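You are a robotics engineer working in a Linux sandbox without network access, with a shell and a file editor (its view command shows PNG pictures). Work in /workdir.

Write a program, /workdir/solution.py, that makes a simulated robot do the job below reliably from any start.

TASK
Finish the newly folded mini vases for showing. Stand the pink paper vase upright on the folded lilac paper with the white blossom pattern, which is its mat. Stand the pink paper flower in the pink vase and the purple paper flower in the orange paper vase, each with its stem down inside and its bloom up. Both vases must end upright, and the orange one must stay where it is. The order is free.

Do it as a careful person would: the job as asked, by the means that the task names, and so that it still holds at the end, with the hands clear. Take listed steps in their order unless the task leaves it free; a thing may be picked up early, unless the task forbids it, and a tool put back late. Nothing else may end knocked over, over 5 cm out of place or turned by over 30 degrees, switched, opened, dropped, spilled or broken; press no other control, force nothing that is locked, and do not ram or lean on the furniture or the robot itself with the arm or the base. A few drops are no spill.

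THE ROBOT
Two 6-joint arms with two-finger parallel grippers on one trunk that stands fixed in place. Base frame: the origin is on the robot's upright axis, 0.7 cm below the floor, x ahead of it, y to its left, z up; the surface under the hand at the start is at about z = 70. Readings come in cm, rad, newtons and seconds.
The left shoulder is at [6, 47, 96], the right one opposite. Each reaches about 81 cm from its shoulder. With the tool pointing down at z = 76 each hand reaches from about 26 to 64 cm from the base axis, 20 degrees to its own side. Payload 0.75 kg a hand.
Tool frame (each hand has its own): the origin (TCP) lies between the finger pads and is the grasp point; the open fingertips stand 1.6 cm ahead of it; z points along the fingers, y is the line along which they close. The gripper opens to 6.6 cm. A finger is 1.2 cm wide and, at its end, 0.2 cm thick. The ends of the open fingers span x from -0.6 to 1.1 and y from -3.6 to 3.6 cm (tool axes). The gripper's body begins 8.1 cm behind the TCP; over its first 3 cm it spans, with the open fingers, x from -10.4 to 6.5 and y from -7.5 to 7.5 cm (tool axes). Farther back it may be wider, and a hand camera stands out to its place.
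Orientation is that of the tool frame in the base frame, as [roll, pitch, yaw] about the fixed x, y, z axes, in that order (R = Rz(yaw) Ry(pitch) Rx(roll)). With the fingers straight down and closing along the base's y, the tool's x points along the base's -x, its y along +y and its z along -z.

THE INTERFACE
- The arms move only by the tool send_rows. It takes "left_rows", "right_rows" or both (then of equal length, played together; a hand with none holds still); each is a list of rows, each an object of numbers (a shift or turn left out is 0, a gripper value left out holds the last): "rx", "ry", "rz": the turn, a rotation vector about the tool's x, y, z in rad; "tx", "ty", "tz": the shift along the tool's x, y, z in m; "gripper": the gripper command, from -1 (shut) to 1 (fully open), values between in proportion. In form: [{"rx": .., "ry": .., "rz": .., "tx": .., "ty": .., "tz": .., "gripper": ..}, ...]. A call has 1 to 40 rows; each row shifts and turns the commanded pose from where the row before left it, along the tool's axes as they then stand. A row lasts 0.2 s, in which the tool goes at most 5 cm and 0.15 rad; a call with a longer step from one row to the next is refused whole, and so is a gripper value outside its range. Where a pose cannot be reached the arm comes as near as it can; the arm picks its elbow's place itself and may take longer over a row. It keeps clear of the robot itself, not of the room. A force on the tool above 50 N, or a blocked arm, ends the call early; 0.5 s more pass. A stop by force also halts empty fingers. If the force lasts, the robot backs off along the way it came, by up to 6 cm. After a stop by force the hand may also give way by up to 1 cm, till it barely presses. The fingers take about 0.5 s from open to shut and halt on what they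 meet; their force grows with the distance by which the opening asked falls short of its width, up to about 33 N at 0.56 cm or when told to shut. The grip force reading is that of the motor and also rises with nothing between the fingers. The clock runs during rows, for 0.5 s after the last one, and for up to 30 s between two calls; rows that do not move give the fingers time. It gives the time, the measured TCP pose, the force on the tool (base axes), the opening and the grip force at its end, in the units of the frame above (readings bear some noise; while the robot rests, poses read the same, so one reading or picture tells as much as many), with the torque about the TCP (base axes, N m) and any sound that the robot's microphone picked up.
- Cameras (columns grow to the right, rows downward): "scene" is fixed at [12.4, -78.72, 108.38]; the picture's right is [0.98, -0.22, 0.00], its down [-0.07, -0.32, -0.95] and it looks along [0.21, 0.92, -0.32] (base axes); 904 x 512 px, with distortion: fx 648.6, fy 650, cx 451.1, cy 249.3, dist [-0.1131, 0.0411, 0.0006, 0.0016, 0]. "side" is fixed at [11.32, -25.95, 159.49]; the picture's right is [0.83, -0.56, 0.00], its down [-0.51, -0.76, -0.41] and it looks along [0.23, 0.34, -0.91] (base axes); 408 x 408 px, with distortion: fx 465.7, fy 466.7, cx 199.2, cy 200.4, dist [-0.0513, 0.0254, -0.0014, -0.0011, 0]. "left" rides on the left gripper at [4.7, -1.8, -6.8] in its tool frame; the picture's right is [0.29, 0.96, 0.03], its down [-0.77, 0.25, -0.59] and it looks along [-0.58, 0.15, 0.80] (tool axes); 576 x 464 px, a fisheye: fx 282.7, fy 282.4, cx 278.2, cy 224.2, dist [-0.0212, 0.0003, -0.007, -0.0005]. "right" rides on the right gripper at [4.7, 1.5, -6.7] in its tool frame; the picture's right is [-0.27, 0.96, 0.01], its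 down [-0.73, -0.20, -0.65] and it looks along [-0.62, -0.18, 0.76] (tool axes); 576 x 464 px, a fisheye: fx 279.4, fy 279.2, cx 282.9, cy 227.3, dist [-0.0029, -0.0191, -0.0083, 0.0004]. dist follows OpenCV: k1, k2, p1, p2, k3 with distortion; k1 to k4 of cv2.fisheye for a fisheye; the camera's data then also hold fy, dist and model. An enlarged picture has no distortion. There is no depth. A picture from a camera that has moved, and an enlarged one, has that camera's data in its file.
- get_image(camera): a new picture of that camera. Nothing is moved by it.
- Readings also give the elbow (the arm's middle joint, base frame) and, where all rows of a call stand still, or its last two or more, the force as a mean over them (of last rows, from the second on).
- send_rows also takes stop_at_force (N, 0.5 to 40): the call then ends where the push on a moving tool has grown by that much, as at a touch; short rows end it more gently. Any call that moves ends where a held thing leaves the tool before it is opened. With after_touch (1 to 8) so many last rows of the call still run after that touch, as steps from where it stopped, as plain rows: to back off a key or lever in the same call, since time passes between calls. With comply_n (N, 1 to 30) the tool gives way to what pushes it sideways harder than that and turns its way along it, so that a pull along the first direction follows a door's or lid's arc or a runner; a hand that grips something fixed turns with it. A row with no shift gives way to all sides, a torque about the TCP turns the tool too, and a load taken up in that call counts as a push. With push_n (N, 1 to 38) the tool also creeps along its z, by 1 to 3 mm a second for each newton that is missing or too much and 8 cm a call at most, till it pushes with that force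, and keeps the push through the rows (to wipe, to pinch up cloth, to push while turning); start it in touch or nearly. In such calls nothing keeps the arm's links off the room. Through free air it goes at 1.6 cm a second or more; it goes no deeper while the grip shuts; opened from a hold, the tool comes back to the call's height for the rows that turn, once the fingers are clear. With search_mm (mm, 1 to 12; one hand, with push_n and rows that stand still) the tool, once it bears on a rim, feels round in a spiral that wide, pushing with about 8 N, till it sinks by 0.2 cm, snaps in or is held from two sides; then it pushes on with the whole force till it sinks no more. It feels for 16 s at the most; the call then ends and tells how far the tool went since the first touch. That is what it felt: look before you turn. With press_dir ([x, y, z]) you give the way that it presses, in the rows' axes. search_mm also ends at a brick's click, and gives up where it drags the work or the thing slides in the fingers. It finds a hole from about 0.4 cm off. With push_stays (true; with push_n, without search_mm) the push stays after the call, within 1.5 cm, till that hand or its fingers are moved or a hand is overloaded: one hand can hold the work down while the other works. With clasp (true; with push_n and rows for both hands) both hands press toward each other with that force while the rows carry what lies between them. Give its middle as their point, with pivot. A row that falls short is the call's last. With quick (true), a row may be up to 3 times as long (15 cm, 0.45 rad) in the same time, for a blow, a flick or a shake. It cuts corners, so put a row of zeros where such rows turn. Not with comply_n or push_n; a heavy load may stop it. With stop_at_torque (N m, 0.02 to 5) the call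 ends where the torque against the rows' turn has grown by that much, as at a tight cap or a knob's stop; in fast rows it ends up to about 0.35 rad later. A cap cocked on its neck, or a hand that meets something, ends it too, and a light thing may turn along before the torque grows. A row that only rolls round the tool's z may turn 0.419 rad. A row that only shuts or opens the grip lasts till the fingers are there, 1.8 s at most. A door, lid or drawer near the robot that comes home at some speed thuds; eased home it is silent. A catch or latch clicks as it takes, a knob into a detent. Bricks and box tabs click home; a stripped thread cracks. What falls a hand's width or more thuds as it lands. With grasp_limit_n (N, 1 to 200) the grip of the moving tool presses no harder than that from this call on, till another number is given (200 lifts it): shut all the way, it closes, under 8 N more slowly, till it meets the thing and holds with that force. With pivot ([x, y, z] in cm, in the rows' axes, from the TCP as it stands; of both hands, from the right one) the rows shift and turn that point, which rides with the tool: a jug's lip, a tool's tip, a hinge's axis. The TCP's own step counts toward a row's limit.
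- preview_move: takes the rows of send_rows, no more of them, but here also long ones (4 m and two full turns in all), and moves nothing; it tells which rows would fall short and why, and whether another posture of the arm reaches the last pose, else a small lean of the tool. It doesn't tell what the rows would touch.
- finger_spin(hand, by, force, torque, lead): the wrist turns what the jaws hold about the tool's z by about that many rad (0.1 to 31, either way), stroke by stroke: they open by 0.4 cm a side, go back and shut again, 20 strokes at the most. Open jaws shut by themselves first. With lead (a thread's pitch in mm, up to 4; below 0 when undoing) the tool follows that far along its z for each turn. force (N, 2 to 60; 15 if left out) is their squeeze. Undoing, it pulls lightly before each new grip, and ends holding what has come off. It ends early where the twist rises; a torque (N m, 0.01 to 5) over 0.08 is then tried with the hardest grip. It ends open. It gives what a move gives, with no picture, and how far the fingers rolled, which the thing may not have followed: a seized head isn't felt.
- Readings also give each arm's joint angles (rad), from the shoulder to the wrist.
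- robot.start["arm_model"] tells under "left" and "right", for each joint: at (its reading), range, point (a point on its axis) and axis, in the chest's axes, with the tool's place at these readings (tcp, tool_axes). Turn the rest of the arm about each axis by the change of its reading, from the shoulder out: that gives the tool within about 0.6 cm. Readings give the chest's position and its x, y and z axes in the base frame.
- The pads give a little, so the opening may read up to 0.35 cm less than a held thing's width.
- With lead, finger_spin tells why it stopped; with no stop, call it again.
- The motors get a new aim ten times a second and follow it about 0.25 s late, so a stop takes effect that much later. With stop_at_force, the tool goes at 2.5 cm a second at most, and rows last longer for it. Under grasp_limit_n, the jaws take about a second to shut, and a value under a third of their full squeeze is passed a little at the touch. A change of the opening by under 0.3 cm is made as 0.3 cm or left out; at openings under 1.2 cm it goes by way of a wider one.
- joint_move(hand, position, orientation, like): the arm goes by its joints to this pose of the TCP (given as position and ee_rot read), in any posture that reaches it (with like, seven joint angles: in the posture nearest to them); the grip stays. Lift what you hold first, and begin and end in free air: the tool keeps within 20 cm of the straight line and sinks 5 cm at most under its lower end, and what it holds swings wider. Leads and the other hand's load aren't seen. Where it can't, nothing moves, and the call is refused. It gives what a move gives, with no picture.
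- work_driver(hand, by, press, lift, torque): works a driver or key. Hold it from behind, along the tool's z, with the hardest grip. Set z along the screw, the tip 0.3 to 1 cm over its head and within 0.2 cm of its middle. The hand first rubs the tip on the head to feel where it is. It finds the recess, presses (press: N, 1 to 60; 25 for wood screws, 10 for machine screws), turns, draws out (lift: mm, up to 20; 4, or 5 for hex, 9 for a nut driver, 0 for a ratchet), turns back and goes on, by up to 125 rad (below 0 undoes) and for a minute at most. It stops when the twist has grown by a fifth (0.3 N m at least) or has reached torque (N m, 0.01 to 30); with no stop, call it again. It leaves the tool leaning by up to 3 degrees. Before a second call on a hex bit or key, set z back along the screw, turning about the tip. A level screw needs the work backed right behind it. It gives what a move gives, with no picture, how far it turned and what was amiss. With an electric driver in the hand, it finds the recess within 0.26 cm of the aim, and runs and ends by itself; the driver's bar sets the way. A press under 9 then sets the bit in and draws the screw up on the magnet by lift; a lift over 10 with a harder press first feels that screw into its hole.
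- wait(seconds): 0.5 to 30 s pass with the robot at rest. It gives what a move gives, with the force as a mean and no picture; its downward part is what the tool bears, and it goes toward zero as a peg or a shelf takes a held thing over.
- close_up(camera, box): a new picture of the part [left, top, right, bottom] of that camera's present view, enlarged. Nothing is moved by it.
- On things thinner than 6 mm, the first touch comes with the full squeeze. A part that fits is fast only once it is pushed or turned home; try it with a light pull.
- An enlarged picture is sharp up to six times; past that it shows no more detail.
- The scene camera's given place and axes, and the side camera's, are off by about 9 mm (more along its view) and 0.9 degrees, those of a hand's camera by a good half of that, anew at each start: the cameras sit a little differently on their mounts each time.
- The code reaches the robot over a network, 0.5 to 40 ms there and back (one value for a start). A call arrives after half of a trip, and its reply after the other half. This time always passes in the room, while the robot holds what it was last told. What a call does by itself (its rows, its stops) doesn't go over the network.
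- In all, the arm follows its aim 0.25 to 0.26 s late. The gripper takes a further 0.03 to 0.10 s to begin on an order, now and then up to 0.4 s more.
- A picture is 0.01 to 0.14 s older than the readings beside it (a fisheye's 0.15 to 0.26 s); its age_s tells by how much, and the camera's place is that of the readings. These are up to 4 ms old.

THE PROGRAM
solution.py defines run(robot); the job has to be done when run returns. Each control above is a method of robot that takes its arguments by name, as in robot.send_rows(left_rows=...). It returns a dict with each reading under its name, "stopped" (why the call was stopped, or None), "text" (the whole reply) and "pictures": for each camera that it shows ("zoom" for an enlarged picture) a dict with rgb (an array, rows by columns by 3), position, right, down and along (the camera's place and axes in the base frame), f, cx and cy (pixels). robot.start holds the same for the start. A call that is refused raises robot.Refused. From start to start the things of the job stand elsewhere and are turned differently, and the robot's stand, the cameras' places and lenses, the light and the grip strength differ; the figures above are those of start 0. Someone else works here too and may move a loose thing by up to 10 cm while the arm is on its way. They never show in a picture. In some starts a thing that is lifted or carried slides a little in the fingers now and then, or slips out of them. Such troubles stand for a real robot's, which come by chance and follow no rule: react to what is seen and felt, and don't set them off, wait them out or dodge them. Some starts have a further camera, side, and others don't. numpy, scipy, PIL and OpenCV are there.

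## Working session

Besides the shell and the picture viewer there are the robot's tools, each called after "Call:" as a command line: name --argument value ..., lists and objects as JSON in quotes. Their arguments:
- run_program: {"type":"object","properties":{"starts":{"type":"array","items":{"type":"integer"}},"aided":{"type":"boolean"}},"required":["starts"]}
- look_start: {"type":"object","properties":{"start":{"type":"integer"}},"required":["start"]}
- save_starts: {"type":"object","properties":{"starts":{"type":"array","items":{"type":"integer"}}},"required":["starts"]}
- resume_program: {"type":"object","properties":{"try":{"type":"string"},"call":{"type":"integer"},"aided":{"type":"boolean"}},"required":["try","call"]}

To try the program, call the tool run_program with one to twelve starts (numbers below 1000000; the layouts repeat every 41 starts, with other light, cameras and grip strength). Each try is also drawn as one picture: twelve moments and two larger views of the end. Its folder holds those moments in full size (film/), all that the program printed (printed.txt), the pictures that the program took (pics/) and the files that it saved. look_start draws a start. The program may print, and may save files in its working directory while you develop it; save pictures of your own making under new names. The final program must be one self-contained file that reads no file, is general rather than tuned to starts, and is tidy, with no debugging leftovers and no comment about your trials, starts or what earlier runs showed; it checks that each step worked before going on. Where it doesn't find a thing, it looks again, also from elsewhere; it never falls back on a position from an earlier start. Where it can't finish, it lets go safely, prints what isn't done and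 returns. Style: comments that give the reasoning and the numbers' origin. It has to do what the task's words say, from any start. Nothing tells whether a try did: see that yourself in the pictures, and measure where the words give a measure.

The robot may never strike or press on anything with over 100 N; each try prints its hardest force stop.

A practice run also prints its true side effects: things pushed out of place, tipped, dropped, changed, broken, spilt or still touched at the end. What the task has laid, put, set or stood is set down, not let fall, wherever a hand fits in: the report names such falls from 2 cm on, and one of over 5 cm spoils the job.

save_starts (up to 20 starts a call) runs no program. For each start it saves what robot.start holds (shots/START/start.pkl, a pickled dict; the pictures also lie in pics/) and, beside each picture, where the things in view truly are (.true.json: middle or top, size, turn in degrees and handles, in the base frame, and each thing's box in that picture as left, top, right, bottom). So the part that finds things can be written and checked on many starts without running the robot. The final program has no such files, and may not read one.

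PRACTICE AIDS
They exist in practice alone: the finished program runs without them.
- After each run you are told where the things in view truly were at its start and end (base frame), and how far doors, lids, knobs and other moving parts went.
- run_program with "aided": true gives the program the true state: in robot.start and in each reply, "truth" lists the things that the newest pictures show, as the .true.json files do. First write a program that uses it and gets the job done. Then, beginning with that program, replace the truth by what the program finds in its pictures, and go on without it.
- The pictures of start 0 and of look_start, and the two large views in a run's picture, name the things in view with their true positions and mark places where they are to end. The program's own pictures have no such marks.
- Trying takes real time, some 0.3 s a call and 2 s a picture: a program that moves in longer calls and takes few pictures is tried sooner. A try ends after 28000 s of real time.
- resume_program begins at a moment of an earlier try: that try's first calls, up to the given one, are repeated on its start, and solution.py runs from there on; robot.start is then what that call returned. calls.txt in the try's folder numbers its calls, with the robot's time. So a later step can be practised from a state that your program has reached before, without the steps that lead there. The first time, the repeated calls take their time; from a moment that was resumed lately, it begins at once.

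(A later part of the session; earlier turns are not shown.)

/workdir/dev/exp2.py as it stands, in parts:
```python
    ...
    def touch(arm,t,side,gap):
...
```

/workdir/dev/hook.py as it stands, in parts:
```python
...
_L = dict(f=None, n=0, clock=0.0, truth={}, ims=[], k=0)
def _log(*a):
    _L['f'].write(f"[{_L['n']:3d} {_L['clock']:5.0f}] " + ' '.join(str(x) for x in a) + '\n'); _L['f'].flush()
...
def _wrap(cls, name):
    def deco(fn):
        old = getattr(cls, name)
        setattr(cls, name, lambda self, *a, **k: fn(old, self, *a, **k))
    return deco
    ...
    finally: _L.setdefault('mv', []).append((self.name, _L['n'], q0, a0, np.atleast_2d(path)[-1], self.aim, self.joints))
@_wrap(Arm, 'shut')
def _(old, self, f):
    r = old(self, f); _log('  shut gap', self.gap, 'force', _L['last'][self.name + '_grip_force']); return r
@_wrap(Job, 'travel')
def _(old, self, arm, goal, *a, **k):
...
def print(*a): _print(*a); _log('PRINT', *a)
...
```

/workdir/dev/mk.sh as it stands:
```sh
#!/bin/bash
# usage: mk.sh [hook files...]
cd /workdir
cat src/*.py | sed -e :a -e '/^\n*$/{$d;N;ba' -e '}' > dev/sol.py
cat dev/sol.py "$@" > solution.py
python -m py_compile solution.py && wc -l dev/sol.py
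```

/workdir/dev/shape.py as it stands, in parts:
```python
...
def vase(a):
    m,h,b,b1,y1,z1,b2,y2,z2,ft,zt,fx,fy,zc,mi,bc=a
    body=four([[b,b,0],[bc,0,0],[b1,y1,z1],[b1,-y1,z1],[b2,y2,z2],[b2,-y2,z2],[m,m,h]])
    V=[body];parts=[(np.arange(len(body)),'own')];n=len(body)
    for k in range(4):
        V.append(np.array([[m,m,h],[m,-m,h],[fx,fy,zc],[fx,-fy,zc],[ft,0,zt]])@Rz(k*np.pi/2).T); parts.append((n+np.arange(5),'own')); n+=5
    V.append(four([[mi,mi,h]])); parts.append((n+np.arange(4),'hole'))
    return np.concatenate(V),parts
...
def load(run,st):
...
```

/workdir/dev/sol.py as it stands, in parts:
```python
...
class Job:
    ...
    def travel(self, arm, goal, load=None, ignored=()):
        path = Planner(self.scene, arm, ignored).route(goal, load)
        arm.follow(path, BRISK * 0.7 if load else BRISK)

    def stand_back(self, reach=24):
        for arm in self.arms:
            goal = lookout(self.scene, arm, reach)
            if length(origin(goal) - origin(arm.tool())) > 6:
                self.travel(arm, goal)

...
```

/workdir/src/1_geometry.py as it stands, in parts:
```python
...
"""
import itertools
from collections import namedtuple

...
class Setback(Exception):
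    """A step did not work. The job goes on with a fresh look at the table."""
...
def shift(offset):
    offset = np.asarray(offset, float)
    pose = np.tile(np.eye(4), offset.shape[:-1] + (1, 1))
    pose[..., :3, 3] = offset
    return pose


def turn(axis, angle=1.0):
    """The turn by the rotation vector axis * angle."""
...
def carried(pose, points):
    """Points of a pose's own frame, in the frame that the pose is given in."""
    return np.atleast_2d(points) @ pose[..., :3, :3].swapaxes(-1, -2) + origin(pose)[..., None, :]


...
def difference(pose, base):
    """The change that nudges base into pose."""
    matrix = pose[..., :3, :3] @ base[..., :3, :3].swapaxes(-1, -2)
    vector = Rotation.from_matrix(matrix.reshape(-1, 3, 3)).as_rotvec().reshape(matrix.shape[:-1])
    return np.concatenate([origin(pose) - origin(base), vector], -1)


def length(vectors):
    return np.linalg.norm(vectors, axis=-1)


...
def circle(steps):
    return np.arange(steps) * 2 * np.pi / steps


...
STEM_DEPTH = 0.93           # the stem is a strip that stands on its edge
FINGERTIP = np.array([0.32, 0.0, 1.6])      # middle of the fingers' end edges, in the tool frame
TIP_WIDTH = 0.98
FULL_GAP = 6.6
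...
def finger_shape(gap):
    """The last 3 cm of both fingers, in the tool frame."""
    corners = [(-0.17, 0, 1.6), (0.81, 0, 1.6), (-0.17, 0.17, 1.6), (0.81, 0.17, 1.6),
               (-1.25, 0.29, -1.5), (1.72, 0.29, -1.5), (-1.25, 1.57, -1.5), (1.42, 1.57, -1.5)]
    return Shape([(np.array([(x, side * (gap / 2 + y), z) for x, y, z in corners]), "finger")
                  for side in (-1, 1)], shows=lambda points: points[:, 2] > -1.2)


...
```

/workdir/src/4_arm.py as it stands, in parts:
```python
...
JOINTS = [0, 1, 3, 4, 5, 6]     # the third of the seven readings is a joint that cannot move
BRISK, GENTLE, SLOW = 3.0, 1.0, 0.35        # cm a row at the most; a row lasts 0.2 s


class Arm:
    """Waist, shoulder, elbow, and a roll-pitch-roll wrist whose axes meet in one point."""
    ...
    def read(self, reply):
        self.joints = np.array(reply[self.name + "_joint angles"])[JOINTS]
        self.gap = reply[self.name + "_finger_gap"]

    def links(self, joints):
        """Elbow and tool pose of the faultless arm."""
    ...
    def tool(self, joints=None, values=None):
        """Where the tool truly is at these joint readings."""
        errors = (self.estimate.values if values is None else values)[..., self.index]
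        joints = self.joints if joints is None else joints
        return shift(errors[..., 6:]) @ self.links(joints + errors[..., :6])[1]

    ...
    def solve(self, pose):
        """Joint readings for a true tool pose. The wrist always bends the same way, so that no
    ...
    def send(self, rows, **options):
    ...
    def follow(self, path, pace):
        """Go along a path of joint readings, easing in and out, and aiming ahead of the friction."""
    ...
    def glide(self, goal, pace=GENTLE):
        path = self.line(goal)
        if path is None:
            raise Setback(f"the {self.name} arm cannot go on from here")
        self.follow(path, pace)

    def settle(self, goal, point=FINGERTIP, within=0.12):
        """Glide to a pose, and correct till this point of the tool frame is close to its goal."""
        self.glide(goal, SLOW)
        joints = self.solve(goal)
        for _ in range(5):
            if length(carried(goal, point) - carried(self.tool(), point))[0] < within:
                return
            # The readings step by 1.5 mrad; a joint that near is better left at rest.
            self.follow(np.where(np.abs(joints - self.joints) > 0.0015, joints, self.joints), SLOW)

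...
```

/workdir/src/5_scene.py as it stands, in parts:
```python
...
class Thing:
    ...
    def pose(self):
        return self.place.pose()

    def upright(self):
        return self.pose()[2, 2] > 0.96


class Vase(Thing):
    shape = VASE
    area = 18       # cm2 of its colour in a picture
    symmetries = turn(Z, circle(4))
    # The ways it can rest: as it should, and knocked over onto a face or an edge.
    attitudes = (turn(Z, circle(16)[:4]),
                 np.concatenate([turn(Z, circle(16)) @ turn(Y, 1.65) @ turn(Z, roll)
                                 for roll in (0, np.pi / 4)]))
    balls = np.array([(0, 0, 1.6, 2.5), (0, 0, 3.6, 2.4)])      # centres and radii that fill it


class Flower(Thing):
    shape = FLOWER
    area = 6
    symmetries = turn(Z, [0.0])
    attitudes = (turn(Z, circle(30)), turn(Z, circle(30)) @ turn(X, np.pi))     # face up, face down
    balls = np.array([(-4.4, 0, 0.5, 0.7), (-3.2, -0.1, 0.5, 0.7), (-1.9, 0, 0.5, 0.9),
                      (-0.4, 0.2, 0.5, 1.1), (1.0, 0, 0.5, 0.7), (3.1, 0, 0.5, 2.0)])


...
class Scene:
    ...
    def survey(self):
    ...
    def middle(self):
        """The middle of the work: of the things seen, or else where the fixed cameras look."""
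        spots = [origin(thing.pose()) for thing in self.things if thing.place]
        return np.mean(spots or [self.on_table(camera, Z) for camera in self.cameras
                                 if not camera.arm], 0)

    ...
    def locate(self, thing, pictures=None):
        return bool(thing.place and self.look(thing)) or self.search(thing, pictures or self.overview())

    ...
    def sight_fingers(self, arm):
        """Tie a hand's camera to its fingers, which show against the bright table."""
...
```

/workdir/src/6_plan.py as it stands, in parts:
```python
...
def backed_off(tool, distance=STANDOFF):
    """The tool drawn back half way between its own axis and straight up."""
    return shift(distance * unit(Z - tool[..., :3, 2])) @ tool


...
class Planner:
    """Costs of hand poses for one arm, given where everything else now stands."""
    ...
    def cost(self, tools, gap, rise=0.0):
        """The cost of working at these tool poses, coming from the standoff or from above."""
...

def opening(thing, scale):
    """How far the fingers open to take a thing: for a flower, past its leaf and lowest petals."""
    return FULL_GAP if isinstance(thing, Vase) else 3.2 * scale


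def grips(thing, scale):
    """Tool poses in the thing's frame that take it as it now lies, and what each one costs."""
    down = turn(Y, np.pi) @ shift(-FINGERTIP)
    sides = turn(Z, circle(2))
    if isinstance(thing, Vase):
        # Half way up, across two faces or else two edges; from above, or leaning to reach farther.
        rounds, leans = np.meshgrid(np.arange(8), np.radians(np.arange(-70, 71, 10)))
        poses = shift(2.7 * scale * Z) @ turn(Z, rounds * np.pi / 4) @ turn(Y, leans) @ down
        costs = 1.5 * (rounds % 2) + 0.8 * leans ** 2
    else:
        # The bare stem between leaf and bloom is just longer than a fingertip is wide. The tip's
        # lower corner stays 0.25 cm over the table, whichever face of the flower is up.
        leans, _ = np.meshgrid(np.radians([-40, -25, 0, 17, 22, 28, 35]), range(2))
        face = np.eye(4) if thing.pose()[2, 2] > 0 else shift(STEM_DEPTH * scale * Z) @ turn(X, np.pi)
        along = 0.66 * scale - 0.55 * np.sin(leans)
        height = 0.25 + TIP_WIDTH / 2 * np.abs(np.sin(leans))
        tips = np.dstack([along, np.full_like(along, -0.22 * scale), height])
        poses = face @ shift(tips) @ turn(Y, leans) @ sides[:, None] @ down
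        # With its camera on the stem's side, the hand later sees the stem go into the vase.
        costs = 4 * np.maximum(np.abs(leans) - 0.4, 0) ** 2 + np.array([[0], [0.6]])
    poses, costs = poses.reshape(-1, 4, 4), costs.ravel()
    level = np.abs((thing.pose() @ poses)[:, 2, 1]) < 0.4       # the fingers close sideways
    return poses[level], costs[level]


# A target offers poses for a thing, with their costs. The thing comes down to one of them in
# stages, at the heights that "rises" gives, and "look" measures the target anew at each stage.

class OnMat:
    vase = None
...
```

```bash
cd /workdir
python - <<'EOF'
import re
p='/workdir/src/4_arm.py'; s=open(p).read()
s=s.replace('''        self.gap = reply[self.name + "_finger_gap"]
''','''        self.gap = reply[self.name + "_finger_gap"]
        self.squeeze = reply[self.name + "_grip_force"]
''')
i=s.index('    def settle(')
s=s[:i]+'''    def settle(self, goal):
        """Glide to a pose, and correct till the fingertips are within 1.2 mm of their goal."""
        lag = self.lag.copy()
        self.glide(goal, SLOW)
        joints = self.solve(goal)
        for _ in range(5):
            if length(carried(goal, FINGERTIP) - carried(self.tool(), FINGERTIP))[0] < 0.12:
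                return
            # The readings step by 1.5 mrad; a joint that near is better left at rest.
            self.follow(np.where(np.abs(joints - self.joints) > 0.0015, joints, self.joints), SLOW)
        self.lag = lag      # something may be in the way, which must not be learnt as friction

    def set_fingers(self, gaps):
        rows = [{"gripper": float(min(2 * gap / FULL_GAP - 1, 1))} for gap in gaps]
        for first in (0, -1, -1):
            # A light thing that rocks between the fingers is taken for lost, and ends the call.
            with contextlib.suppress(Setback):
                return self.send(rows[first:])
        raise Setback(f"the {self.name} fingers cannot move")

    def open_to(self, gap):
        """Set the opening; a small first step lets go without a flick."""
        if abs(gap - self.gap) > FINGER_STEP:
            self.set_fingers([min(self.gap + FINGER_STEP, gap), gap])

    def pinch(self, widest):
        """Close till a light squeeze is felt; returns the gap then, or 0 if there is nothing.

        The paper dents from 2 N on, less than the robot's own force limit passes at the touch.
        So the gap is set by position: in coarse steps down to the widest that the thing can be,
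        then 0.6 mm tighter each time, coming from a wider gap since small steps are not made.
        """
        coarse = np.arange(widest, self.gap - 0.35, FINGER_STEP)[::-1]
        fine = widest - 0.06 * np.arange(1, 11)
        for gaps in [[gap] for gap in coarse] + [[gap + FINGER_STEP, gap] for gap in fine]:
            self.set_fingers(gaps)
            if self.squeeze > HOLDING:
                return gaps[-1]
        return 0.0


'''
s=s.replace('''BRISK, GENTLE, SLOW = 3.0, 1.0, 0.35        # cm a row at the most; a row lasts 0.2 s
''','''BRISK, GENTLE, SLOW = 3.0, 1.0, 0.35        # cm a row at the most; a row lasts 0.2 s
FINGER_STEP = 0.4       # the gripper makes changes of over 0.3 cm exactly
HOLDING = 0.6           # N; empty fingers read up to 0.2, and the things weigh a few hundredths
''')
open(p,'w').write(s)
p='/workdir/src/1_geometry.py'; s=open(p).read()
s=s.replace("import itertools\n","import contextlib\nimport itertools\n")
open(p,'w').write(s)
p='/workdir/src/6_plan.py'; s=open(p).read()
i=s.index('def opening('); j=s.index('# A target offers')
s=s[:i]+'''def opening(thing, scale):
    """How far the fingers open to take a thing: 1 cm to spare on each side, if they can."""
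    return min(thing.width * scale + 2.0, FULL_GAP)


def grips(thing, scale):
    """Tool poses in the thing's frame that take it as it now lies, and what each one costs."""
    down = turn(Y, np.pi) @ shift(-FINGERTIP)
    if isinstance(thing, Vase):
        # Across two faces or two edges. The fingers' ends can snag the thin wall, so the hand
        # leans and reaches past the middle. From straight above it only takes the stiffer edges.
        rounds, leans = np.meshgrid(range(8), np.radians([-65, -52, -40, -27, 0, 27, 40, 52, 65]))
        beyond = np.where(leans == 0, 0.5, 2.7)[..., None] * scale
        poses = (shift(3.2 * scale * Z) @ turn(Z, rounds * np.pi / 4) @ turn(Y, leans)
                 @ shift(-beyond * Z) @ down)
        costs = 2 * (np.abs(leans) - 0.7) ** 2 + np.where(rounds % 2, 0, 0.3 + 100 * (leans == 0))
    else:
        # The bare stem is too thin to be pinched unharmed, so the fingers close across the stem
        # and the leaf's tip, square to the stem's bend there. Their lower corner stays 3 mm over
        # the table, whichever face of the flower is up.
        leans, sides = np.meshgrid(np.radians([-40, -25, 0, 17, 22, 28, 35]), circle(2))
        spot = shift(scale * np.array([-0.3, 0.24, 0])) @ turn(Z, 0.14)
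        if thing.pose()[2, 2] < 0:
            spot = spot @ shift(STEM_DEPTH * scale * Z) @ turn(X, np.pi)
        height = 0.3 + TIP_WIDTH / 2 * np.abs(np.sin(leans))[..., None]
        poses = spot @ shift(height * Z) @ turn(Y, leans) @ turn(Z, sides) @ down
        # With its camera on the stem's side, the hand later sees the stem go into the vase.
        costs = 4 * np.maximum(np.abs(leans) - 0.4, 0) ** 2 + 0.6 * (sides > 0)
    poses, costs = poses.reshape(-1, 4, 4), costs.ravel()
    usable = (costs < 100) & (np.abs((thing.pose() @ poses)[:, 2, 1]) < 0.4)    # closing sideways
    return poses[usable], costs[usable]


'''+s[j:]
open(p,'w').write(s)
p='/workdir/src/5_scene.py'; s=open(p).read()
s=s.replace('''    area = 18       # cm2 of its colour in a picture
''','''    area = 18       # cm2 of its colour in a picture
    width = 4.25    # the most that it measures between the fingers
''').replace('''    area = 6
''','''    area = 6
    width = 1.62
''')
open(p,'w').write(s)
p='/workdir/dev/hook.py'; s=open(p).read()
i=s.index("@_wrap(Arm, 'shut')"); j=s.index("@_wrap(Job, 'travel')")
s=s[:i]+'''@_wrap(Arm, 'set_fingers')
def _(old, self, gaps):
    r = old(self, gaps); _L.setdefault('fg', []).append(f"{gaps[-1] / self.estimate.scale:.2f}:{self.squeeze}"); return r
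@_wrap(Arm, 'pinch')
def _(old, self, w):
    _L['fg'] = []; r = old(self, w)
    low = carried(self.tool(), finger_shape(self.gap).points)[:, 2].min() - self.estimate.table
    _log('  pinch', ' '.join(_L['fg'][-4:]), f'gap-asked {self.gap - r:.2f} low {low:.2f}'); return r
'''+s[j:]
open(p,'w').write(s)
EOF
cat > dev/exp5.py <<'EOF'

_KEYS={(34.73, 7.07, 102.16): 1, (33.84, 10.44, 97.65): 6, (33.22, 12.31, 101.58): 14, (26.47, 11.96, 108.3): 16, (32.65, 13.68, 101.9): 28, (38.67, 15.8, 95.35): 9, (33.35, 12.02, 102.31): 2, (27.51, 9.37, 107.9): 3}

def _work(self):
    robot=self.arms[0].robot
    st=_KEYS[tuple(robot.start['left_position'])]
    self.stand_back(); self.scene.survey(); sc=self.scene; s=self.estimate.scale
    ov,pv,uf,pf=sc.things; L,R=self.arms
    rng=np.random.default_rng(st)
    def tr(arm,t):
        robot.get_image(camera=arm.name); return np.array(_L['truth'][t.name[4:].replace(' ',' paper ')]['centre'])
    def go(f,*a,**k):
        for _ in range(3):
            try: return f(*a,**k)
            except Setback as e:
                if 'left the tool' not in str(e): raise
    tip_=lambda arm:carried(arm.tool(),FINGERTIP)[0]
    def test(arm,t):
        gap=opening(t,s); _log('CYC',t.name,round(s,3))
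        for n in range(6):
            for _ in range(3):
                sy,c=grips(t,s); c=c+rng.random(len(c))*1.5+Planner(sc,arm,[t]).cost(t.pose()@sy,gap)
                if isinstance(t,Flower): c=c+5*(sy[:,0,2]>-.1)
                G=sy[c.argmin()]
                arm.open_to(6.6); self.travel(arm,backed_off(t.pose()@G))
                if n==0: sc.sight_fingers(arm)
                arm.open_to(gap); b=t.pose()
                if n==0: sc.locate(t)
                if length(difference(b,t.pose()))>1: continue
                arm.glide(backed_off(t.pose()@G,2.5)); sc.locate(t)
                if length(difference(b,t.pose()))<1: break
            arm.settle(t.pose()@G); P=arm.tool()
            w=arm.pinch(t.width*s)
            c0=tr(arm,t); t0=tip_(arm)
            go(arm.glide,shift(2.5*Z)@P); f1=arm.squeeze; c1=tr(arm,t); t1=tip_(arm); tilt=_L['truth'][t.name[4:].replace(' ',' paper ')]['tilt']
            up=(c1-c0)[2]>.5
            if up: go(arm.settle,shift(.15*Z)@P)
            f2=arm.squeeze
            c2=tr(arm,t) if up else c1; arm.open_to(gap); c3=tr(arm,t) if up else c1
            go(arm.glide,backed_off(P,7)); c4=tr(arm,t)
            _log('CYC',f'lean {np.degrees(np.arccos(-G[2,2])):.0f} {"diag" if abs(G[0,1]*G[1,1])>.3 else "flat"} F{f1},{f2} L{(c1-c0)[2]:.1f}/{(t1-t0)[2]:.1f} t{tilt} o{length(c3-c2):.1f} u{length(c4-c3):.1f}')
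            if (c4-c3)[2]>1: return
            if not sc.locate(t) or not t.upright(): break
    plan={1:[(R,pv),(L,uf)],16:[(R,pv),(R,pf)],2:[(R,pv),(R,pf)],3:[(R,pv),(L,uf)]}[st]
    for p in plan:
        try: test(*p)
        except Setback as e: _log('CYC setback',e)
        try: self.stand_back()
        except Setback as e: _log('CYC setback',e)
Job.work=_work
EOF
dev/mk.sh dev/hook.py dev/exp5.py
```

```text
1365 dev/sol.py
```

Call:
run_program --starts '[1,16,2,3]' --aided true

```text
start 1: the program ran to its end; ended at 390 s after 408 calls; force stops 0; side effects: pink vase lies mostly off the cloth; picture: runs/018_start1/film.png
truly, at the start (base frame, cm): pink paper vase middle [32.7, -16.8, 74.6], turned -111.0 degrees; lilac blossom paper middle [55.5, -4.1, 72.1], its own corners [[59.3, 3.0, 72.0], [58.6, -11.5, 72.0], [58.6, -11.5, 72.0], [59.3, 3.0, 72.0]], 51% lying open; purple paper flower middle [32.8, 14.3, 72.5], turned -105.0 degrees; orange paper vase top [51.7, 11.2, 72.2], turned 7.0 degrees; pink paper flower middle [38.5, -29.8, 72.5], turned 81.0 degrees; pink paper vase top [32.7, -16.8, 72.2], turned -111.0 degrees; orange paper vase middle [51.7, 11.2, 74.6], turned 7.0 degrees; cotton swab middle [58.5, 8.0, 76.3], turned -22.0 degrees; cotton swab middle [58.0, 9.2, 75.9], turned -138.0 degrees; cotton swab middle [58.2, 8.3, 75.9], turned -47.0 degrees; cotton swab middle [58.2, 9.0, 75.9], turned -20.0 degrees; cotton swab middle [58.4, 8.4, 75.9], turned -91.0 degrees; cotton swab middle [58.8, 8.7, 75.9], turned -104.0 degrees; cotton swab middle [58.9, 8.0, 75.8], turned -130.0 degrees; cotton swab middle [59.0, 8.5, 75.8], turned -59.0 degrees; cotton swab middle [59.1, 8.7, 75.5], turned -90.0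 degrees
truly, at the end (base frame, cm): pink paper vase middle [32.8, -16.7, 74.6], turned -111.0 degrees; lilac blossom paper middle [55.5, -4.1, 72.1], its own corners [[59.3, 3.0, 72.0], [58.6, -11.5, 72.0], [58.6, -11.5, 72.0], [59.3, 3.0, 72.0]], 51% lying open; purple paper flower middle [32.8, 14.1, 72.5], turned -103.0 degrees; orange paper vase top [51.7, 11.2, 72.2], turned 7.0 degrees; pink paper flower middle [43.9, -23.3, 72.5], turned 77.0 degrees; pink paper vase top [32.8, -16.7, 72.2], turned -111.0 degrees

start 16: the program ran to its end; ended at 430 s after 415 calls; force stops 0; side effects: pink flower broken; pink vase lies mostly off the cloth; picture: runs/018_start16/film.png
truly, at the start (base frame, cm): pink paper vase middle [42.5, -3.2, 80.2], turned -63.0 degrees; lilac blossom paper middle [67.6, -15.0, 77.5], its own corners [[71.2, -7.2, 77.4], [71.4, -22.7, 77.4], [71.3, -22.7, 77.4], [71.2, -7.2, 77.4]], 51% lying open; purple paper flower middle [44.8, 7.9, 78.0], turned 53.0 degrees; orange paper vase top [53.0, 18.3, 77.6], turned 0.0 degrees; pink paper flower middle [43.8, -13.7, 78.0], turned -127.0 degrees; pink paper vase top [42.5, -3.2, 77.6], turned -63.0 degrees; orange paper vase middle [53.0, 18.3, 80.2], turned 0.0 degrees
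truly, at the end (base frame, cm): pink paper vase middle [42.3, -3.3, 80.2], turned -63.0 degrees; lilac blossom paper middle [67.6, -15.0, 77.5], its own corners [[71.2, -7.2, 77.4], [71.4, -22.7, 77.4], [71.3, -22.7, 77.4], [71.2, -7.2, 77.4]], 51% lying open; purple paper flower middle [44.8, 7.9, 78.0], turned 53.0 degrees; orange paper vase top [53.0, 18.3, 77.6], turned 0.0 degrees; pink paper flower middle [43.6, -13.8, 78.0], turned -127.0 degrees; pink paper vase top [42.3, -3.3, 77.6], turned -63.0 degrees; orange paper vase middle [53.0, 18.3, 80.2], turned 0.0 degrees

start 2: the program ran to its end; ended at 434 s after 423 calls; force stops 0; side effects: pink flower broken; pink vase lies mostly off the cloth; picture: runs/018_start2/film.png
truly, at the start (base frame, cm): pink paper vase middle [46.0, -8.8, 82.1], turned 65.0 degrees; lilac blossom paper middle [69.2, -15.7, 79.2], its own corners [[73.5, -8.1, 79.0], [72.4, -23.8, 79.0], [72.4, -23.8, 79.0], [73.5, -8.1, 79.0]], 51% lying open; purple paper flower middle [37.8, 3.7, 79.6], turned 51.0 degrees; orange paper vase top [52.1, 23.7, 79.2], turned -10.0 degrees; pink paper flower middle [50.0, -26.0, 79.6], turned -10.0 degrees; pink paper vase top [46.0, -8.8, 79.2], turned 65.0 degrees; orange paper vase middle [52.1, 23.7, 82.1], turned -10.0 degrees
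truly, at the end (base frame, cm): pink paper vase middle [46.1, -8.7, 82.1], turned 67.0 degrees; lilac blossom paper middle [69.2, -15.7, 79.2], its own corners [[73.5, -8.1, 79.0], [72.4, -23.8, 79.0], [72.4, -23.8, 79.0], [73.5, -8.1, 79.0]], 51% lying open; purple paper flower middle [37.8, 3.7, 79.6], turned 51.0 degrees; orange paper vase top [52.1, 23.7, 79.2], turned -10.0 degrees; pink paper flower middle [50.4, -28.0, 79.6], turned 7.0 degrees; pink paper vase top [46.1, -8.7, 79.2], turned 67.0 degrees; orange paper vase middle [52.1, 23.7, 82.1], turned -10.0 degrees

start 3: the program ran to its end; ended at 418 s after 424 calls; force stops 0; side effects: pink vase lies mostly off the cloth; picture: runs/018_start3/film.png
truly, at the start (base frame, cm): pink paper vase middle [51.2, -7.6, 82.2], turned -139.0 degrees; lilac blossom paper middle [67.8, -11.9, 79.1], its own corners [[71.2, -3.8, 79.0], [71.9, -19.6, 79.0], [71.9, -19.6, 79.0], [71.2, -3.8, 79.0]], 51% lying open; purple paper flower middle [48.1, 17.4, 79.6], turned -159.0 degrees; orange paper vase top [53.5, -0.1, 79.2], turned -21.0 degrees; pink paper flower middle [56.9, -31.3, 79.6], turned -139.0 degrees; pink paper vase top [51.2, -7.6, 79.2], turned -139.0 degrees; orange paper vase middle [53.5, -0.1, 82.2], turned -21.0 degrees; bone folder middle [61.6, -45.8, 79.3], turned 178.0 degrees
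truly, at the end (base frame, cm): pink paper vase middle [51.0, -8.8, 82.2], turned -139.0 degrees; lilac blossom paper middle [67.8, -11.9, 79.1], its own corners [[71.2, -3.8, 79.0], [71.9, -19.6, 79.0], [71.9, -19.6, 79.0], [71.2, -3.8, 79.0]], 51% lying open; purple paper flower middle [47.7, 17.3, 79.6], turned -165.0 degrees; orange paper vase top [53.5, -0.1, 79.2], turned -21.0 degrees; pink paper flower middle [56.9, -31.3, 79.6], turned -139.0 degrees; pink paper vase top [51.0, -8.8, 79.2], turned -139.0 degrees
```

```bash
cd /workdir && for s in 1 16 2 3; do echo == $s; grep -E "CYC|TEXT|STOP|CRASH|pinch" runs/018_start$s/log.txt | cut -c13-100 | awk '/pinch/{printf "%s", $0; next}{print}' | sed 's/  pinch//; s/gap-asked/d/; s/CYC/|/'; done
```

```text
== 1
| the pink vase 0.983
 4.13:0.0 4.07:0.0 4.01:0.1 3.95:1.9 d -0.21 low 0.79| lean 40 diag F0.1,0.1 L0.1/2.3 t2 o0.0 u0.1
 5.47:0.0 5.06:0.0 4.65:0.0 4.25:0.8 d 0.03 low 0.47| lean 27 diag F1.1,0.4 L2.5/2.5 t0 o0.1 u0.0
 3.94:0.0 3.88:0.2 3.82:0.1 3.75:1.2 d 0.01 low 0.58| lean 40 flat F1.3,0.7 L2.3/2.3 t1 o0.4 u0.0
STOPPED stopped in row 2 (right hand): the held thing left the tool; the commanded pose 
 5.05:0.1 4.64:0.0 4.24:0.4 4.18:0.8 d -0.02 low 0.31| lean 27 diag F0.9,0.7 L2.5/2.6 t0 o0.3 u0.0
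 5.45:0.0 5.04:0.1 4.64:0.0 4.23:0.9 d 0.00 low 0.54| lean 27 diag F0.6,0.4 L2.7/2.8 t1 o0.2 u0.0
 4.05:0.0 3.99:0.0 3.93:0.6 3.87:1.1 d 0.00 low 0.90STOPPED stopped in row 1 (right hand): the held thing left the tool; the commanded pose 
| lean 40 diag F1.0,1.2 L2.2/2.2 t0 o0.0 u0.0
| the purple flower 0.983
 2.42:0.1 2.02:0.0 1.61:0.2 1.55:1.6 d 0.02 low 0.23| lean 28 flat F2.2,2.0 L1.6/1.6 t2 o0.1 u0.0
 2.83:0.6 2.42:0.0 2.02:0.5 1.61:3.9 d 0.14 low 0.24| lean 22 flat F0.0,0.0 L0.0/2.5 t0 o0.0 u0.0
 2.42:0.1 2.02:0.1 1.61:0.0 1.55:1.8 d 0.02 low 0.45| lean 22 flat F1.8,1.8 L2.5/2.5 t0 o0.2 u0.0
 2.42:0.2 2.02:0.1 1.61:0.4 1.55:2.2 d 0.02 low 0.21| lean 22 flat F1.9,2.1 L2.5/2.6 t0 o0.2 u0.0
 2.42:0.2 2.02:0.0 1.61:0.1 1.55:1.6 d 0.02 low 0.35| lean 22 flat F1.3,1.8 L2.6/2.6 t0 o0.3 u0.0
 3.23:0.2 2.83:0.1 2.42:0.1 2.02:5.9 d 0.17 low 0.15| lean 28 flat F0.0,0.0 L0.0/2.5 t0 o0.0 u0.0
== 16
| the pink vase 1.04
 5.33:0.0 4.95:0.1 4.58:0.0 4.20:1.7 d 0.03 low 0.56| lean 27 diag F1.4,1.0 L1.7/1.8 t1 o0.0 u0.0
 4.14:0.0 4.08:0.0 4.02:0.5 3.97:1.4 d 0.00 low 0.69| lean 40 diag F0.7,0.7 L2.2/2.1 t1 o0.3 u0.0
 4.57:0.0 4.19:0.0 4.13:0.0 4.08:3.3 d -0.10 low 0.77| lean 40 diag F1.9,1.5 L2.6/2.7 t0 o0.1 u0.0
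 4.95:0.0 4.57:0.1 4.19:0.0 4.14:1.1 d -0.01 low 0.95| lean 27 diag F0.6,1.0 L2.8/2.9 t0 o0.0 u0.0
 4.08:0.1 4.02:0.0 3.96:0.4 3.91:1.0 d 0.00 low 1.14| lean 40 diag F0.7,0.5 L2.1/2.2 t1 o0.0 u0.0
 4.13:0.1 4.08:0.1 4.02:0.0 3.96:3.6 d -0.09 low 0.73| lean 40 diag F1.1,1.3 L2.5/2.6 t0 o0.3 u0.0
| the pink flower 1.04
 2.73:0.1 2.35:0.1 1.98:0.1 1.60:1.0 d -0.00 low 0.29| lean 28 flat F0.9,0.7 L2.6/2.7 t1 o0.1 u0.0
 2.73:0.1 2.35:0.1 1.97:0.0 1.60:1.4 d -0.00 low 0.34| lean 22 flat F1.1,0.8 L2.4/2.4 t0 o0.1 u0.0
 2.36:0.0 1.98:0.0 1.60:0.5 1.54:1.6 d 0.04 low 0.15| lean 28 flat F2.2,1.6 L2.5/2.5 t0 o0.1 u0.0
 2.36:0.0 1.98:0.0 1.60:0.4 1.54:1.2 d 0.03 low 0.27| lean 22 flat F1.6,1.9 L2.7/2.7 t1 o0.2 u0.0
 2.36:0.0 1.98:0.1 1.60:0.6 1.54:1.6 d 0.04 low 0.29| lean 28 flat F2.0,2.1 L2.3/2.2 t0 o0.0 u0.0
 1.48:0.1 1.43:0.0 1.37:0.0 1.31:0.8 d -0.02 low 0.25| lean 28 flat F0.3,0.6 L2.5/2.6 t0 o0.2 u0.0
== 2
| the pink vase 1.164
 4.18:0.0 4.13:0.6 4.08:0.2 4.03:1.2 d -0.15 low 1.00| lean 40 diag F2.0,1.4 L1.6/1.5 t1 o0.2 u0.0
 4.23:0.0 4.18:0.1 4.13:0.2 4.08:1.0 d -0.02 low 0.93| lean 40 diag F0.2,0.4 L2.3/2.4 t0 o0.2 u0.0
STOPPED stopped in row 1 (right hand): the held thing left the tool; the commanded pose 
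 5.26:0.0 4.92:0.0 4.57:0.0 4.23:0.7 d -0.01 low 0.70| lean 27 diag F1.4,1.2 L2.5/2.5 t0 o0.2 u0.0
 4.18:0.1 4.13:0.0 4.08:0.6 4.03:0.9 d 0.00 low 0.73| lean 27 diag F0.7,0.9 L2.2/2.3 t1 o0.1 u0.0
 4.23:0.1 4.18:0.1 4.13:0.3 4.08:0.8 d 0.02 low 0.72| lean 27 diag F0.9,1.0 L2.4/2.5 t0 o0.1 u0.0
 4.23:0.0 4.18:0.0 4.13:0.2 4.08:0.9 d -0.21 low 0.98| lean 40 diag F0.0,0.0 L0.0/2.4 t0 o0.0 u0.0
| the pink flower 1.164
 2.30:0.1 1.96:0.1 1.61:0.0 1.56:1.7 d 0.03 low 0.13| lean 17 flat F1.5,1.6 L2.7/2.6 t0 o0.4 u0.0
 2.30:0.0 1.96:0.0 1.61:0.1 1.56:1.5 d 0.03 low 0.43| lean 17 flat F1.6,2.0 L2.7/2.7 t0 o0.0 u0.0
 2.30:0.0 1.96:0.1 1.61:0.2 1.56:1.6 d -0.01 low 0.21| lean 22 flat F2.1,2.1 L2.4/2.4 t0 o0.3 u0.0
 2.30:0.0 1.96:0.1 1.61:0.1 1.56:21.8 d -0.08 low 0.41| lean 17 flat F0.1,0.1 L0.0/2.6 t0 o0.0 u0.0
 1.51:0.0 1.46:0.1 1.41:0.4 1.36:0.7 d 0.01 low 0.31| lean 17 flat F0.4,0.0 L2.5/2.4 t1 o0.4 u0.0
 1.51:0.0 1.46:0.0 1.41:0.0 1.36:0.8 d 0.01 low 0.23| lean 17 flat F0.9,0.4 L2.7/2.7 t1 o0.3 u0.0
== 3
| the pink vase 1.195
 4.21:0.0 4.16:0.5 4.11:0.3 4.06:2.5 d -0.14 low 1.13| lean 40 diag F2.0,2.1 L1.5/1.5 t1 o0.0 u0.0
 4.26:0.1 4.21:0.1 4.16:0.6 4.11:1.0 d 0.01 low 0.83| lean 27 diag F0.8,0.9 L1.6/1.6 t1 o0.0 u0.0
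 4.05:0.1 4.00:0.1 3.95:0.1 3.90:0.7 d -0.00 low 0.65| lean 27 flat F0.9,1.2 L2.2/2.3 t0 o0.2 u0.0
 4.05:0.0 4.00:0.0 3.95:0.3 3.90:1.1 d -0.02 low 1.46| lean 40 diag F0.9,0.7 L2.0/2.0 t0 o0.0 u0.0
 4.15:0.2 4.10:0.0 4.05:0.3 4.00:1.3 d 0.01 low 1.04| lean 40 diag F0.9,1.4 L2.6/2.5 t0 o0.2 u0.0
 4.92:0.0 4.58:0.0 4.25:0.7 d -0.00 low 0.89| lean 27 diag F0.1,0.0 L2.2/2.3 t0 o0.1 u0.0
| the purple flower 1.195
 2.28:0.1 1.95:0.0 1.62:0.0 1.57:6.1 d -0.06 low 0.26| lean 28 flat F6.2,6.1 L1.8/1.8 t1 o0.2 u0.0
 2.62:0.0 2.28:0.1 1.95:0.0 1.62:1.2 d -0.01 low 0.42| lean 17 flat F0.7,0.7 L2.8/2.7 t0 o0.2 u0.0
 2.62:0.0 2.28:0.0 1.95:0.0 1.62:0.8 d -0.01 low 0.47| lean 17 flat F0.9,0.7 L2.5/2.5 t0 o0.1 u0.0
 2.62:0.0 2.29:0.1 1.95:0.5 1.62:2.0 d 0.00 low 0.14| lean 22 flat F1.1,0.4 L2.6/2.6 t0 o0.1 u0.0
 2.62:0.1 2.29:0.0 1.95:0.1 1.62:0.8 d -0.03 low 0.26| lean 17 flat F0.4,1.3 L2.5/2.4 t0 o0.3 u0.0
 1.95:0.0 1.62:0.0 1.57:0.4 1.52:2.7 d 0.05 low 0.47| lean 17 flat F2.0,2.3 L2.2/2.2 t0 o0.0 u0.0
```

```bash
cd /workdir && cat > solution.py <<'EOF'
import numpy as np, pickle
def run(robot):
    out={}
    def s(*g):
        r=robot.send_rows(right_rows=[{'gripper':float(2*x/6.6-1)} for x in g]); return r['right_finger_gap']-g[-1], r['right_grip_force'], r['clock']
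    T={'A':lambda g:[s(g+.4,g)],'B':lambda g:[s(g+.5),s(g)],'C':lambda g:[s(g+.8,g)],'D':lambda g:[s(g+.8),s(g)],'E':lambda g:[s(g+.5,g+.5,g+.5,g)],'F':lambda g:[s(g+.4),s(g)]}
    for k,f in T.items():
        out[k]=[]
        for rep in range(6):
            s(2.3+.01*rep)
            for g in np.arange(2.24,1.5,-.06)+.01*rep: out[k].append(f(g))
    pickle.dump(out,open('g.pkl','wb'))
    print(robot.send_rows(right_rows=[{'gripper':float(2*(g-.1)/6.6-1)}])['text'])
EOF
```

```text
(no output)
```

Call:
run_program --starts '[2,16]' --aided true

```text
start 2: the program ran to its end; ended at 774 s after 739 calls; force stops 0; side effects: pink vase lies mostly off the cloth; picture: runs/019_start2/film.png
truly, at the start (base frame, cm): pink paper vase middle [46.0, -8.8, 82.1], turned 65.0 degrees; lilac blossom paper middle [69.2, -15.7, 79.2], its own corners [[73.5, -8.1, 79.0], [72.4, -23.8, 79.0], [72.4, -23.8, 79.0], [73.5, -8.1, 79.0]], 51% lying open; purple paper flower middle [37.8, 3.7, 79.6], turned 51.0 degrees; orange paper vase top [52.1, 23.7, 79.2], turned -10.0 degrees; pink paper flower middle [50.0, -26.0, 79.6], turned -10.0 degrees; pink paper vase top [46.0, -8.8, 79.2], turned 65.0 degrees; orange paper vase middle [52.1, 23.7, 82.1], turned -10.0 degrees
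truly, at the end (base frame, cm): pink paper vase middle [46.0, -8.8, 82.1], turned 65.0 degrees; lilac blossom paper middle [69.2, -15.7, 79.2], its own corners [[73.5, -8.1, 79.0], [72.4, -23.8, 79.0], [72.4, -23.8, 79.0], [73.5, -8.1, 79.0]], 51% lying open; purple paper flower middle [37.8, 3.7, 79.6], turned 51.0 degrees; orange paper vase top [52.1, 23.7, 79.2], turned -10.0 degrees; pink paper flower middle [50.0, -26.0, 79.6], turned -10.0 degrees; pink paper vase top [46.0, -8.8, 79.2], turned 65.0 degrees; orange paper vase middle [52.1, 23.7, 82.1], turned -10.0 degrees
clock: 774.4
left_position: [33.37, 12.02, 102.2]
left_ee_rot: [3.128, -0.009, 3.141]
left_ft_force: [3.2, -3.8, 2.4]
left_mean force: [3.18, -4.01, 2.63]
left_wrist_torque: [0.16, 0.18, 0.03]
left_finger_gap: 6.61
left_grip_force: 0.0
left_joint angles: [0.908, 0.307, 0.0, 1.285, -0.002, 1.566, 0.906]
left_elbow: [15.1, 35.4, 122.79]
right_position: [36.52, -20.32, 103.29]
right_ee_rot: [-3.136, -0.012, -3.14]
right_ft_force: [0.5, 0.0, 0.1]
right_mean force: [-0.32, -0.1, -0.19]
right_wrist_torque: [0.08, -0.16, 0.0]
right_finger_gap: 1.6
right_grip_force: 0.0
right_joint angles: [0.717, 0.166, 0.0, 1.45, 0.003, 1.539, 0.714]
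right_elbow: [14.2, -39.9, 124.61]
right joints allow a turn about the tool's z of: [2.269, -3.665]
chest position: [0.01, 0.02, 95.99]
chest axes: [[1.0, 0.0, 0.0], [0.0, 1.0, 0.0], [0.0, 0.0, 1.0]]

start 16: the program ran to its end; ended at 775 s after 739 calls; force stops 0; side effects: pink vase lies mostly off the cloth; picture: runs/019_start16/film.png
truly, at the start (base frame, cm): pink paper vase middle [42.5, -3.2, 80.2], turned -63.0 degrees; lilac blossom paper middle [67.6, -15.0, 77.5], its own corners [[71.2, -7.2, 77.4], [71.4, -22.7, 77.4], [71.3, -22.7, 77.4], [71.2, -7.2, 77.4]], 51% lying open; purple paper flower middle [44.8, 7.9, 78.0], turned 53.0 degrees; orange paper vase top [53.0, 18.3, 77.6], turned 0.0 degrees; pink paper flower middle [43.8, -13.7, 78.0], turned -127.0 degrees; pink paper vase top [42.5, -3.2, 77.6], turned -63.0 degrees; orange paper vase middle [53.0, 18.3, 80.2], turned 0.0 degrees
truly, at the end (base frame, cm): pink paper vase middle [42.5, -3.2, 80.2], turned -63.0 degrees; lilac blossom paper middle [67.6, -15.0, 77.5], its own corners [[71.2, -7.2, 77.4], [71.4, -22.7, 77.4], [71.3, -22.7, 77.4], [71.2, -7.2, 77.4]], 51% lying open; purple paper flower middle [44.8, 7.9, 78.0], turned 53.0 degrees; orange paper vase top [53.0, 18.3, 77.6], turned 0.0 degrees; pink paper flower middle [43.8, -13.7, 78.0], turned -127.0 degrees; pink paper vase top [42.5, -3.2, 77.6], turned -63.0 degrees; orange paper vase middle [53.0, 18.3, 80.2], turned 0.0 degrees
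clock: 774.8
left_position: [26.49, 11.97, 108.33]
left_ee_rot: [3.131, -0.004, -3.142]
left_ft_force: [-1.0, 1.2, -1.5]
left_mean force: [-0.31, 0.87, -0.76]
left_wrist_torque: [-0.16, -0.01, -0.06]
left_finger_gap: 6.6
left_grip_force: 0.1
left_joint angles: [1.042, 0.175, 0.0, 1.271, -0.002, 1.709, 1.042]
left_elbow: [11.59, 37.48, 124.48]
right_position: [32.76, -13.45, 101.32]
right_ee_rot: [-3.128, -0.005, -3.14]
right_ft_force: [-2.5, -2.6, -0.6]
right_mean force: [-1.67, -1.95, -1.0]
right_wrist_torque: [-0.19, 0.02, 0.02]
right_finger_gap: 1.54
right_grip_force: 0.0
right_joint angles: [0.901, 0.253, 0.0, 1.393, -0.005, 1.51, 0.897]
right_elbow: [14.27, -36.6, 123.51]
right joints allow a turn about the tool's z of: [2.094, -3.84]
chest position: [-0.01, 0.01, 95.99]
chest axes: [[1.0, 0.0, 0.0], [0.0, 1.0, 0.0], [0.0, 0.0, 1.0]]
```

```bash
cd /workdir && python - <<'EOF'
import pickle,numpy as np
np.set_printoptions(linewidth=200,precision=2,suppress=True)
for s in (2,16):
    o=pickle.load(open(f'runs/019_start{s}/g.pkl','rb'))
    for k,v in o.items():
        v=np.array(v); d=v[:,-1,0]; bad=np.abs(d)>.05
        dt=np.diff(v[:,-1,2])
        print(s,k,len(d),'std',d[~bad].std().round(3),'mean',d[~bad].mean().round(3),'bad',d[bad],'F',v[bad,-1,1],'maxF',v[~bad,-1,1].max(),'dt',np.percentile(dt,[5,50,90]), 'first bad',(np.abs(v[:,0,0])>.05).sum())
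EOF
```

```text
2 A 78 std 0.029 mean -0.002 bad [-0.05 -0.05] F [0.1 0. ] maxF 0.2 dt [0.9 1.1 1.5] first bad 2
2 B 78 std 0.027 mean -0.003 bad [-0.05  0.06  0.05  0.06  0.05 -0.06] F [0.1 0.1 0.1 0.1 0.  0. ] maxF 0.2 dt [1.4  1.7  2.08] first bad 9
2 C 78 std 0.026 mean -0.003 bad [-0.05 -0.06  0.05 -0.06  0.05 -0.06 -0.06 -0.05  0.05] F [0.1 0.1 0.  0.  0.  0.  0.2 0.1 0.1] maxF 0.2 dt [0.9 1.3 1.4] first bad 9
2 D 78 std 0.027 mean 0.0 bad [ 0.06  0.06  0.06  0.05  0.05 -0.06  0.05  0.05] F [0.1 0.  0.2 0.  0.  0.1 0.1 0. ] maxF 0.2 dt [1.58 1.8  1.94] first bad 9
2 E 78 std 0.027 mean 0.0 bad [ 0.06  0.06  0.06  0.05  0.05 -0.06  0.05  0.05] F [0.1 0.1 0.2 0.  0.  0.1 0.2 0.1] maxF 0.2 dt [1.3 1.6 1.8] first bad 8
2 F 78 std 0.027 mean 0.0 bad [ 0.06  0.06  0.06  0.05  0.05 -0.06  0.05  0.05] F [0.1 0.  0.  0.  0.  0.  0.2 0. ] maxF 0.3 dt [1.4 2.  2.5] first bad 9
16 A 78 std 0.027 mean -0.002 bad [-0.05  0.05  0.05  0.05  0.05] F [0.1 0.1 0.1 0.  0.1] maxF 0.2 dt [0.9 1.2 1.5] first bad 5
16 B 78 std 0.027 mean -0.003 bad [-0.05  0.05 -0.05 -0.05] F [0.  0.1 0.  0.1] maxF 0.2 dt [1.5 1.8 2. ] first bad 3
16 C 78 std 0.028 mean -0.005 bad [-0.05  0.05 -0.05  0.05 -0.05] F [0.  0.1 0.  0.1 0. ] maxF 0.2 dt [0.9 1.3 1.4] first bad 5
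16 D 78 std 0.028 mean -0.005 bad [0.05 0.05] F [0.2 0. ] maxF 0.2 dt [1.6 1.8 2.1] first bad 2
16 E 78 std 0.028 mean -0.005 bad [0.05 0.05] F [0.  0.3] maxF 0.3 dt [1.3 1.6 1.8] first bad 2
16 F 78 std 0.028 mean -0.005 bad [0.05 0.05] F [0.1 0.3] maxF 0.2 dt [1.5  2.   2.44] first bad 4
```

```bash
cd /workdir && python - <<'EOF'
import pickle,numpy as np
np.set_printoptions(linewidth=200,precision=2,suppress=True)
o=pickle.load(open(f'runs/019_start2/g.pkl','rb'))
g=np.concatenate([np.arange(2.24,1.5,-.06)+.01*rep for rep in range(6)])
for k in 'AF':
    v=np.array(o[k]); i=np.argsort(g)[:40]
    print(k,' '.join(f'{a:.2f}>{a+b:.2f}' for a,b in zip(g[i],v[i,-1,0])))
EOF
grep -E "pinch|STOP" runs/018_start16/log.txt | cut -c1-100 | tail -4; sed -n 395,412p runs/018_start16/calls.txt | cut -c1-150
```

```text
A 1.52>1.56 1.53>1.56 1.54>1.52 1.55>1.56 1.56>1.60 1.57>1.56 1.58>1.56 1.59>1.63 1.60>1.63 1.61>1.56 1.62>1.60 1.63>1.67 1.64>1.60 1.65>1.63 1.66>1.63 1.67>1.67 1.68>1.63 1.69>1.67 1.70>1.71 1.71>1.75 1.72>1.75 1.73>1.75 1.74>1.75 1.75>1.79 1.76>1.75 1.77>1.79 1.78>1.75 1.79>1.82 1.80>1.79 1.81>1.79 1.82>1.79 1.83>1.79 1.84>1.86 1.85>1.86 1.86>1.90 1.87>1.82 1.88>1.90 1.89>1.86 1.90>1.86 1.91>1.90
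F 1.52>1.48 1.53>1.48 1.54>1.60 1.55>1.60 1.56>1.60 1.57>1.60 1.58>1.60 1.59>1.60 1.60>1.60 1.61>1.60 1.62>1.60 1.63>1.60 1.64>1.67 1.65>1.67 1.66>1.67 1.67>1.67 1.68>1.67 1.69>1.67 1.70>1.67 1.71>1.67 1.72>1.67 1.73>1.67 1.74>1.79 1.75>1.79 1.76>1.79 1.77>1.79 1.78>1.79 1.79>1.79 1.80>1.79 1.81>1.79 1.82>1.79 1.83>1.79 1.84>1.90 1.85>1.90 1.86>1.90 1.87>1.90 1.88>1.90 1.89>1.90 1.90>1.90 1.91>1.90
[292   301]   pinch 2.36:0.0 1.98:0.0 1.60:0.5 1.54:1.6 gap-asked 0.04 low 0.15
[322   335]   pinch 2.36:0.0 1.98:0.0 1.60:0.4 1.54:1.2 gap-asked 0.03 low 0.27
[352   370]   pinch 2.36:0.0 1.98:0.1 1.60:0.6 1.54:1.6 gap-asked 0.04 low 0.29
[386   402]   pinch 1.48:0.1 1.43:0.0 1.37:0.0 1.31:0.8 gap-asked -0.02 low 0.25
395 410.6 s get_image
396 413.2 s send_rows
397 413.2 s get_image
398 413.3 s close_up
399 413.4 s close_up
400 413.4 s close_up
401 413.5 s close_up
402 414.2 s get_image
403 414.2 s get_image
404 414.3 s get_image
405 414.3 s get_image
406 414.4 s close_up
407 415.5 s close_up
408 417.3 s close_up
409 418.4 s close_up
410 419.2 s close_up
411 420.2 s close_up
412 421.1 s close_up
```

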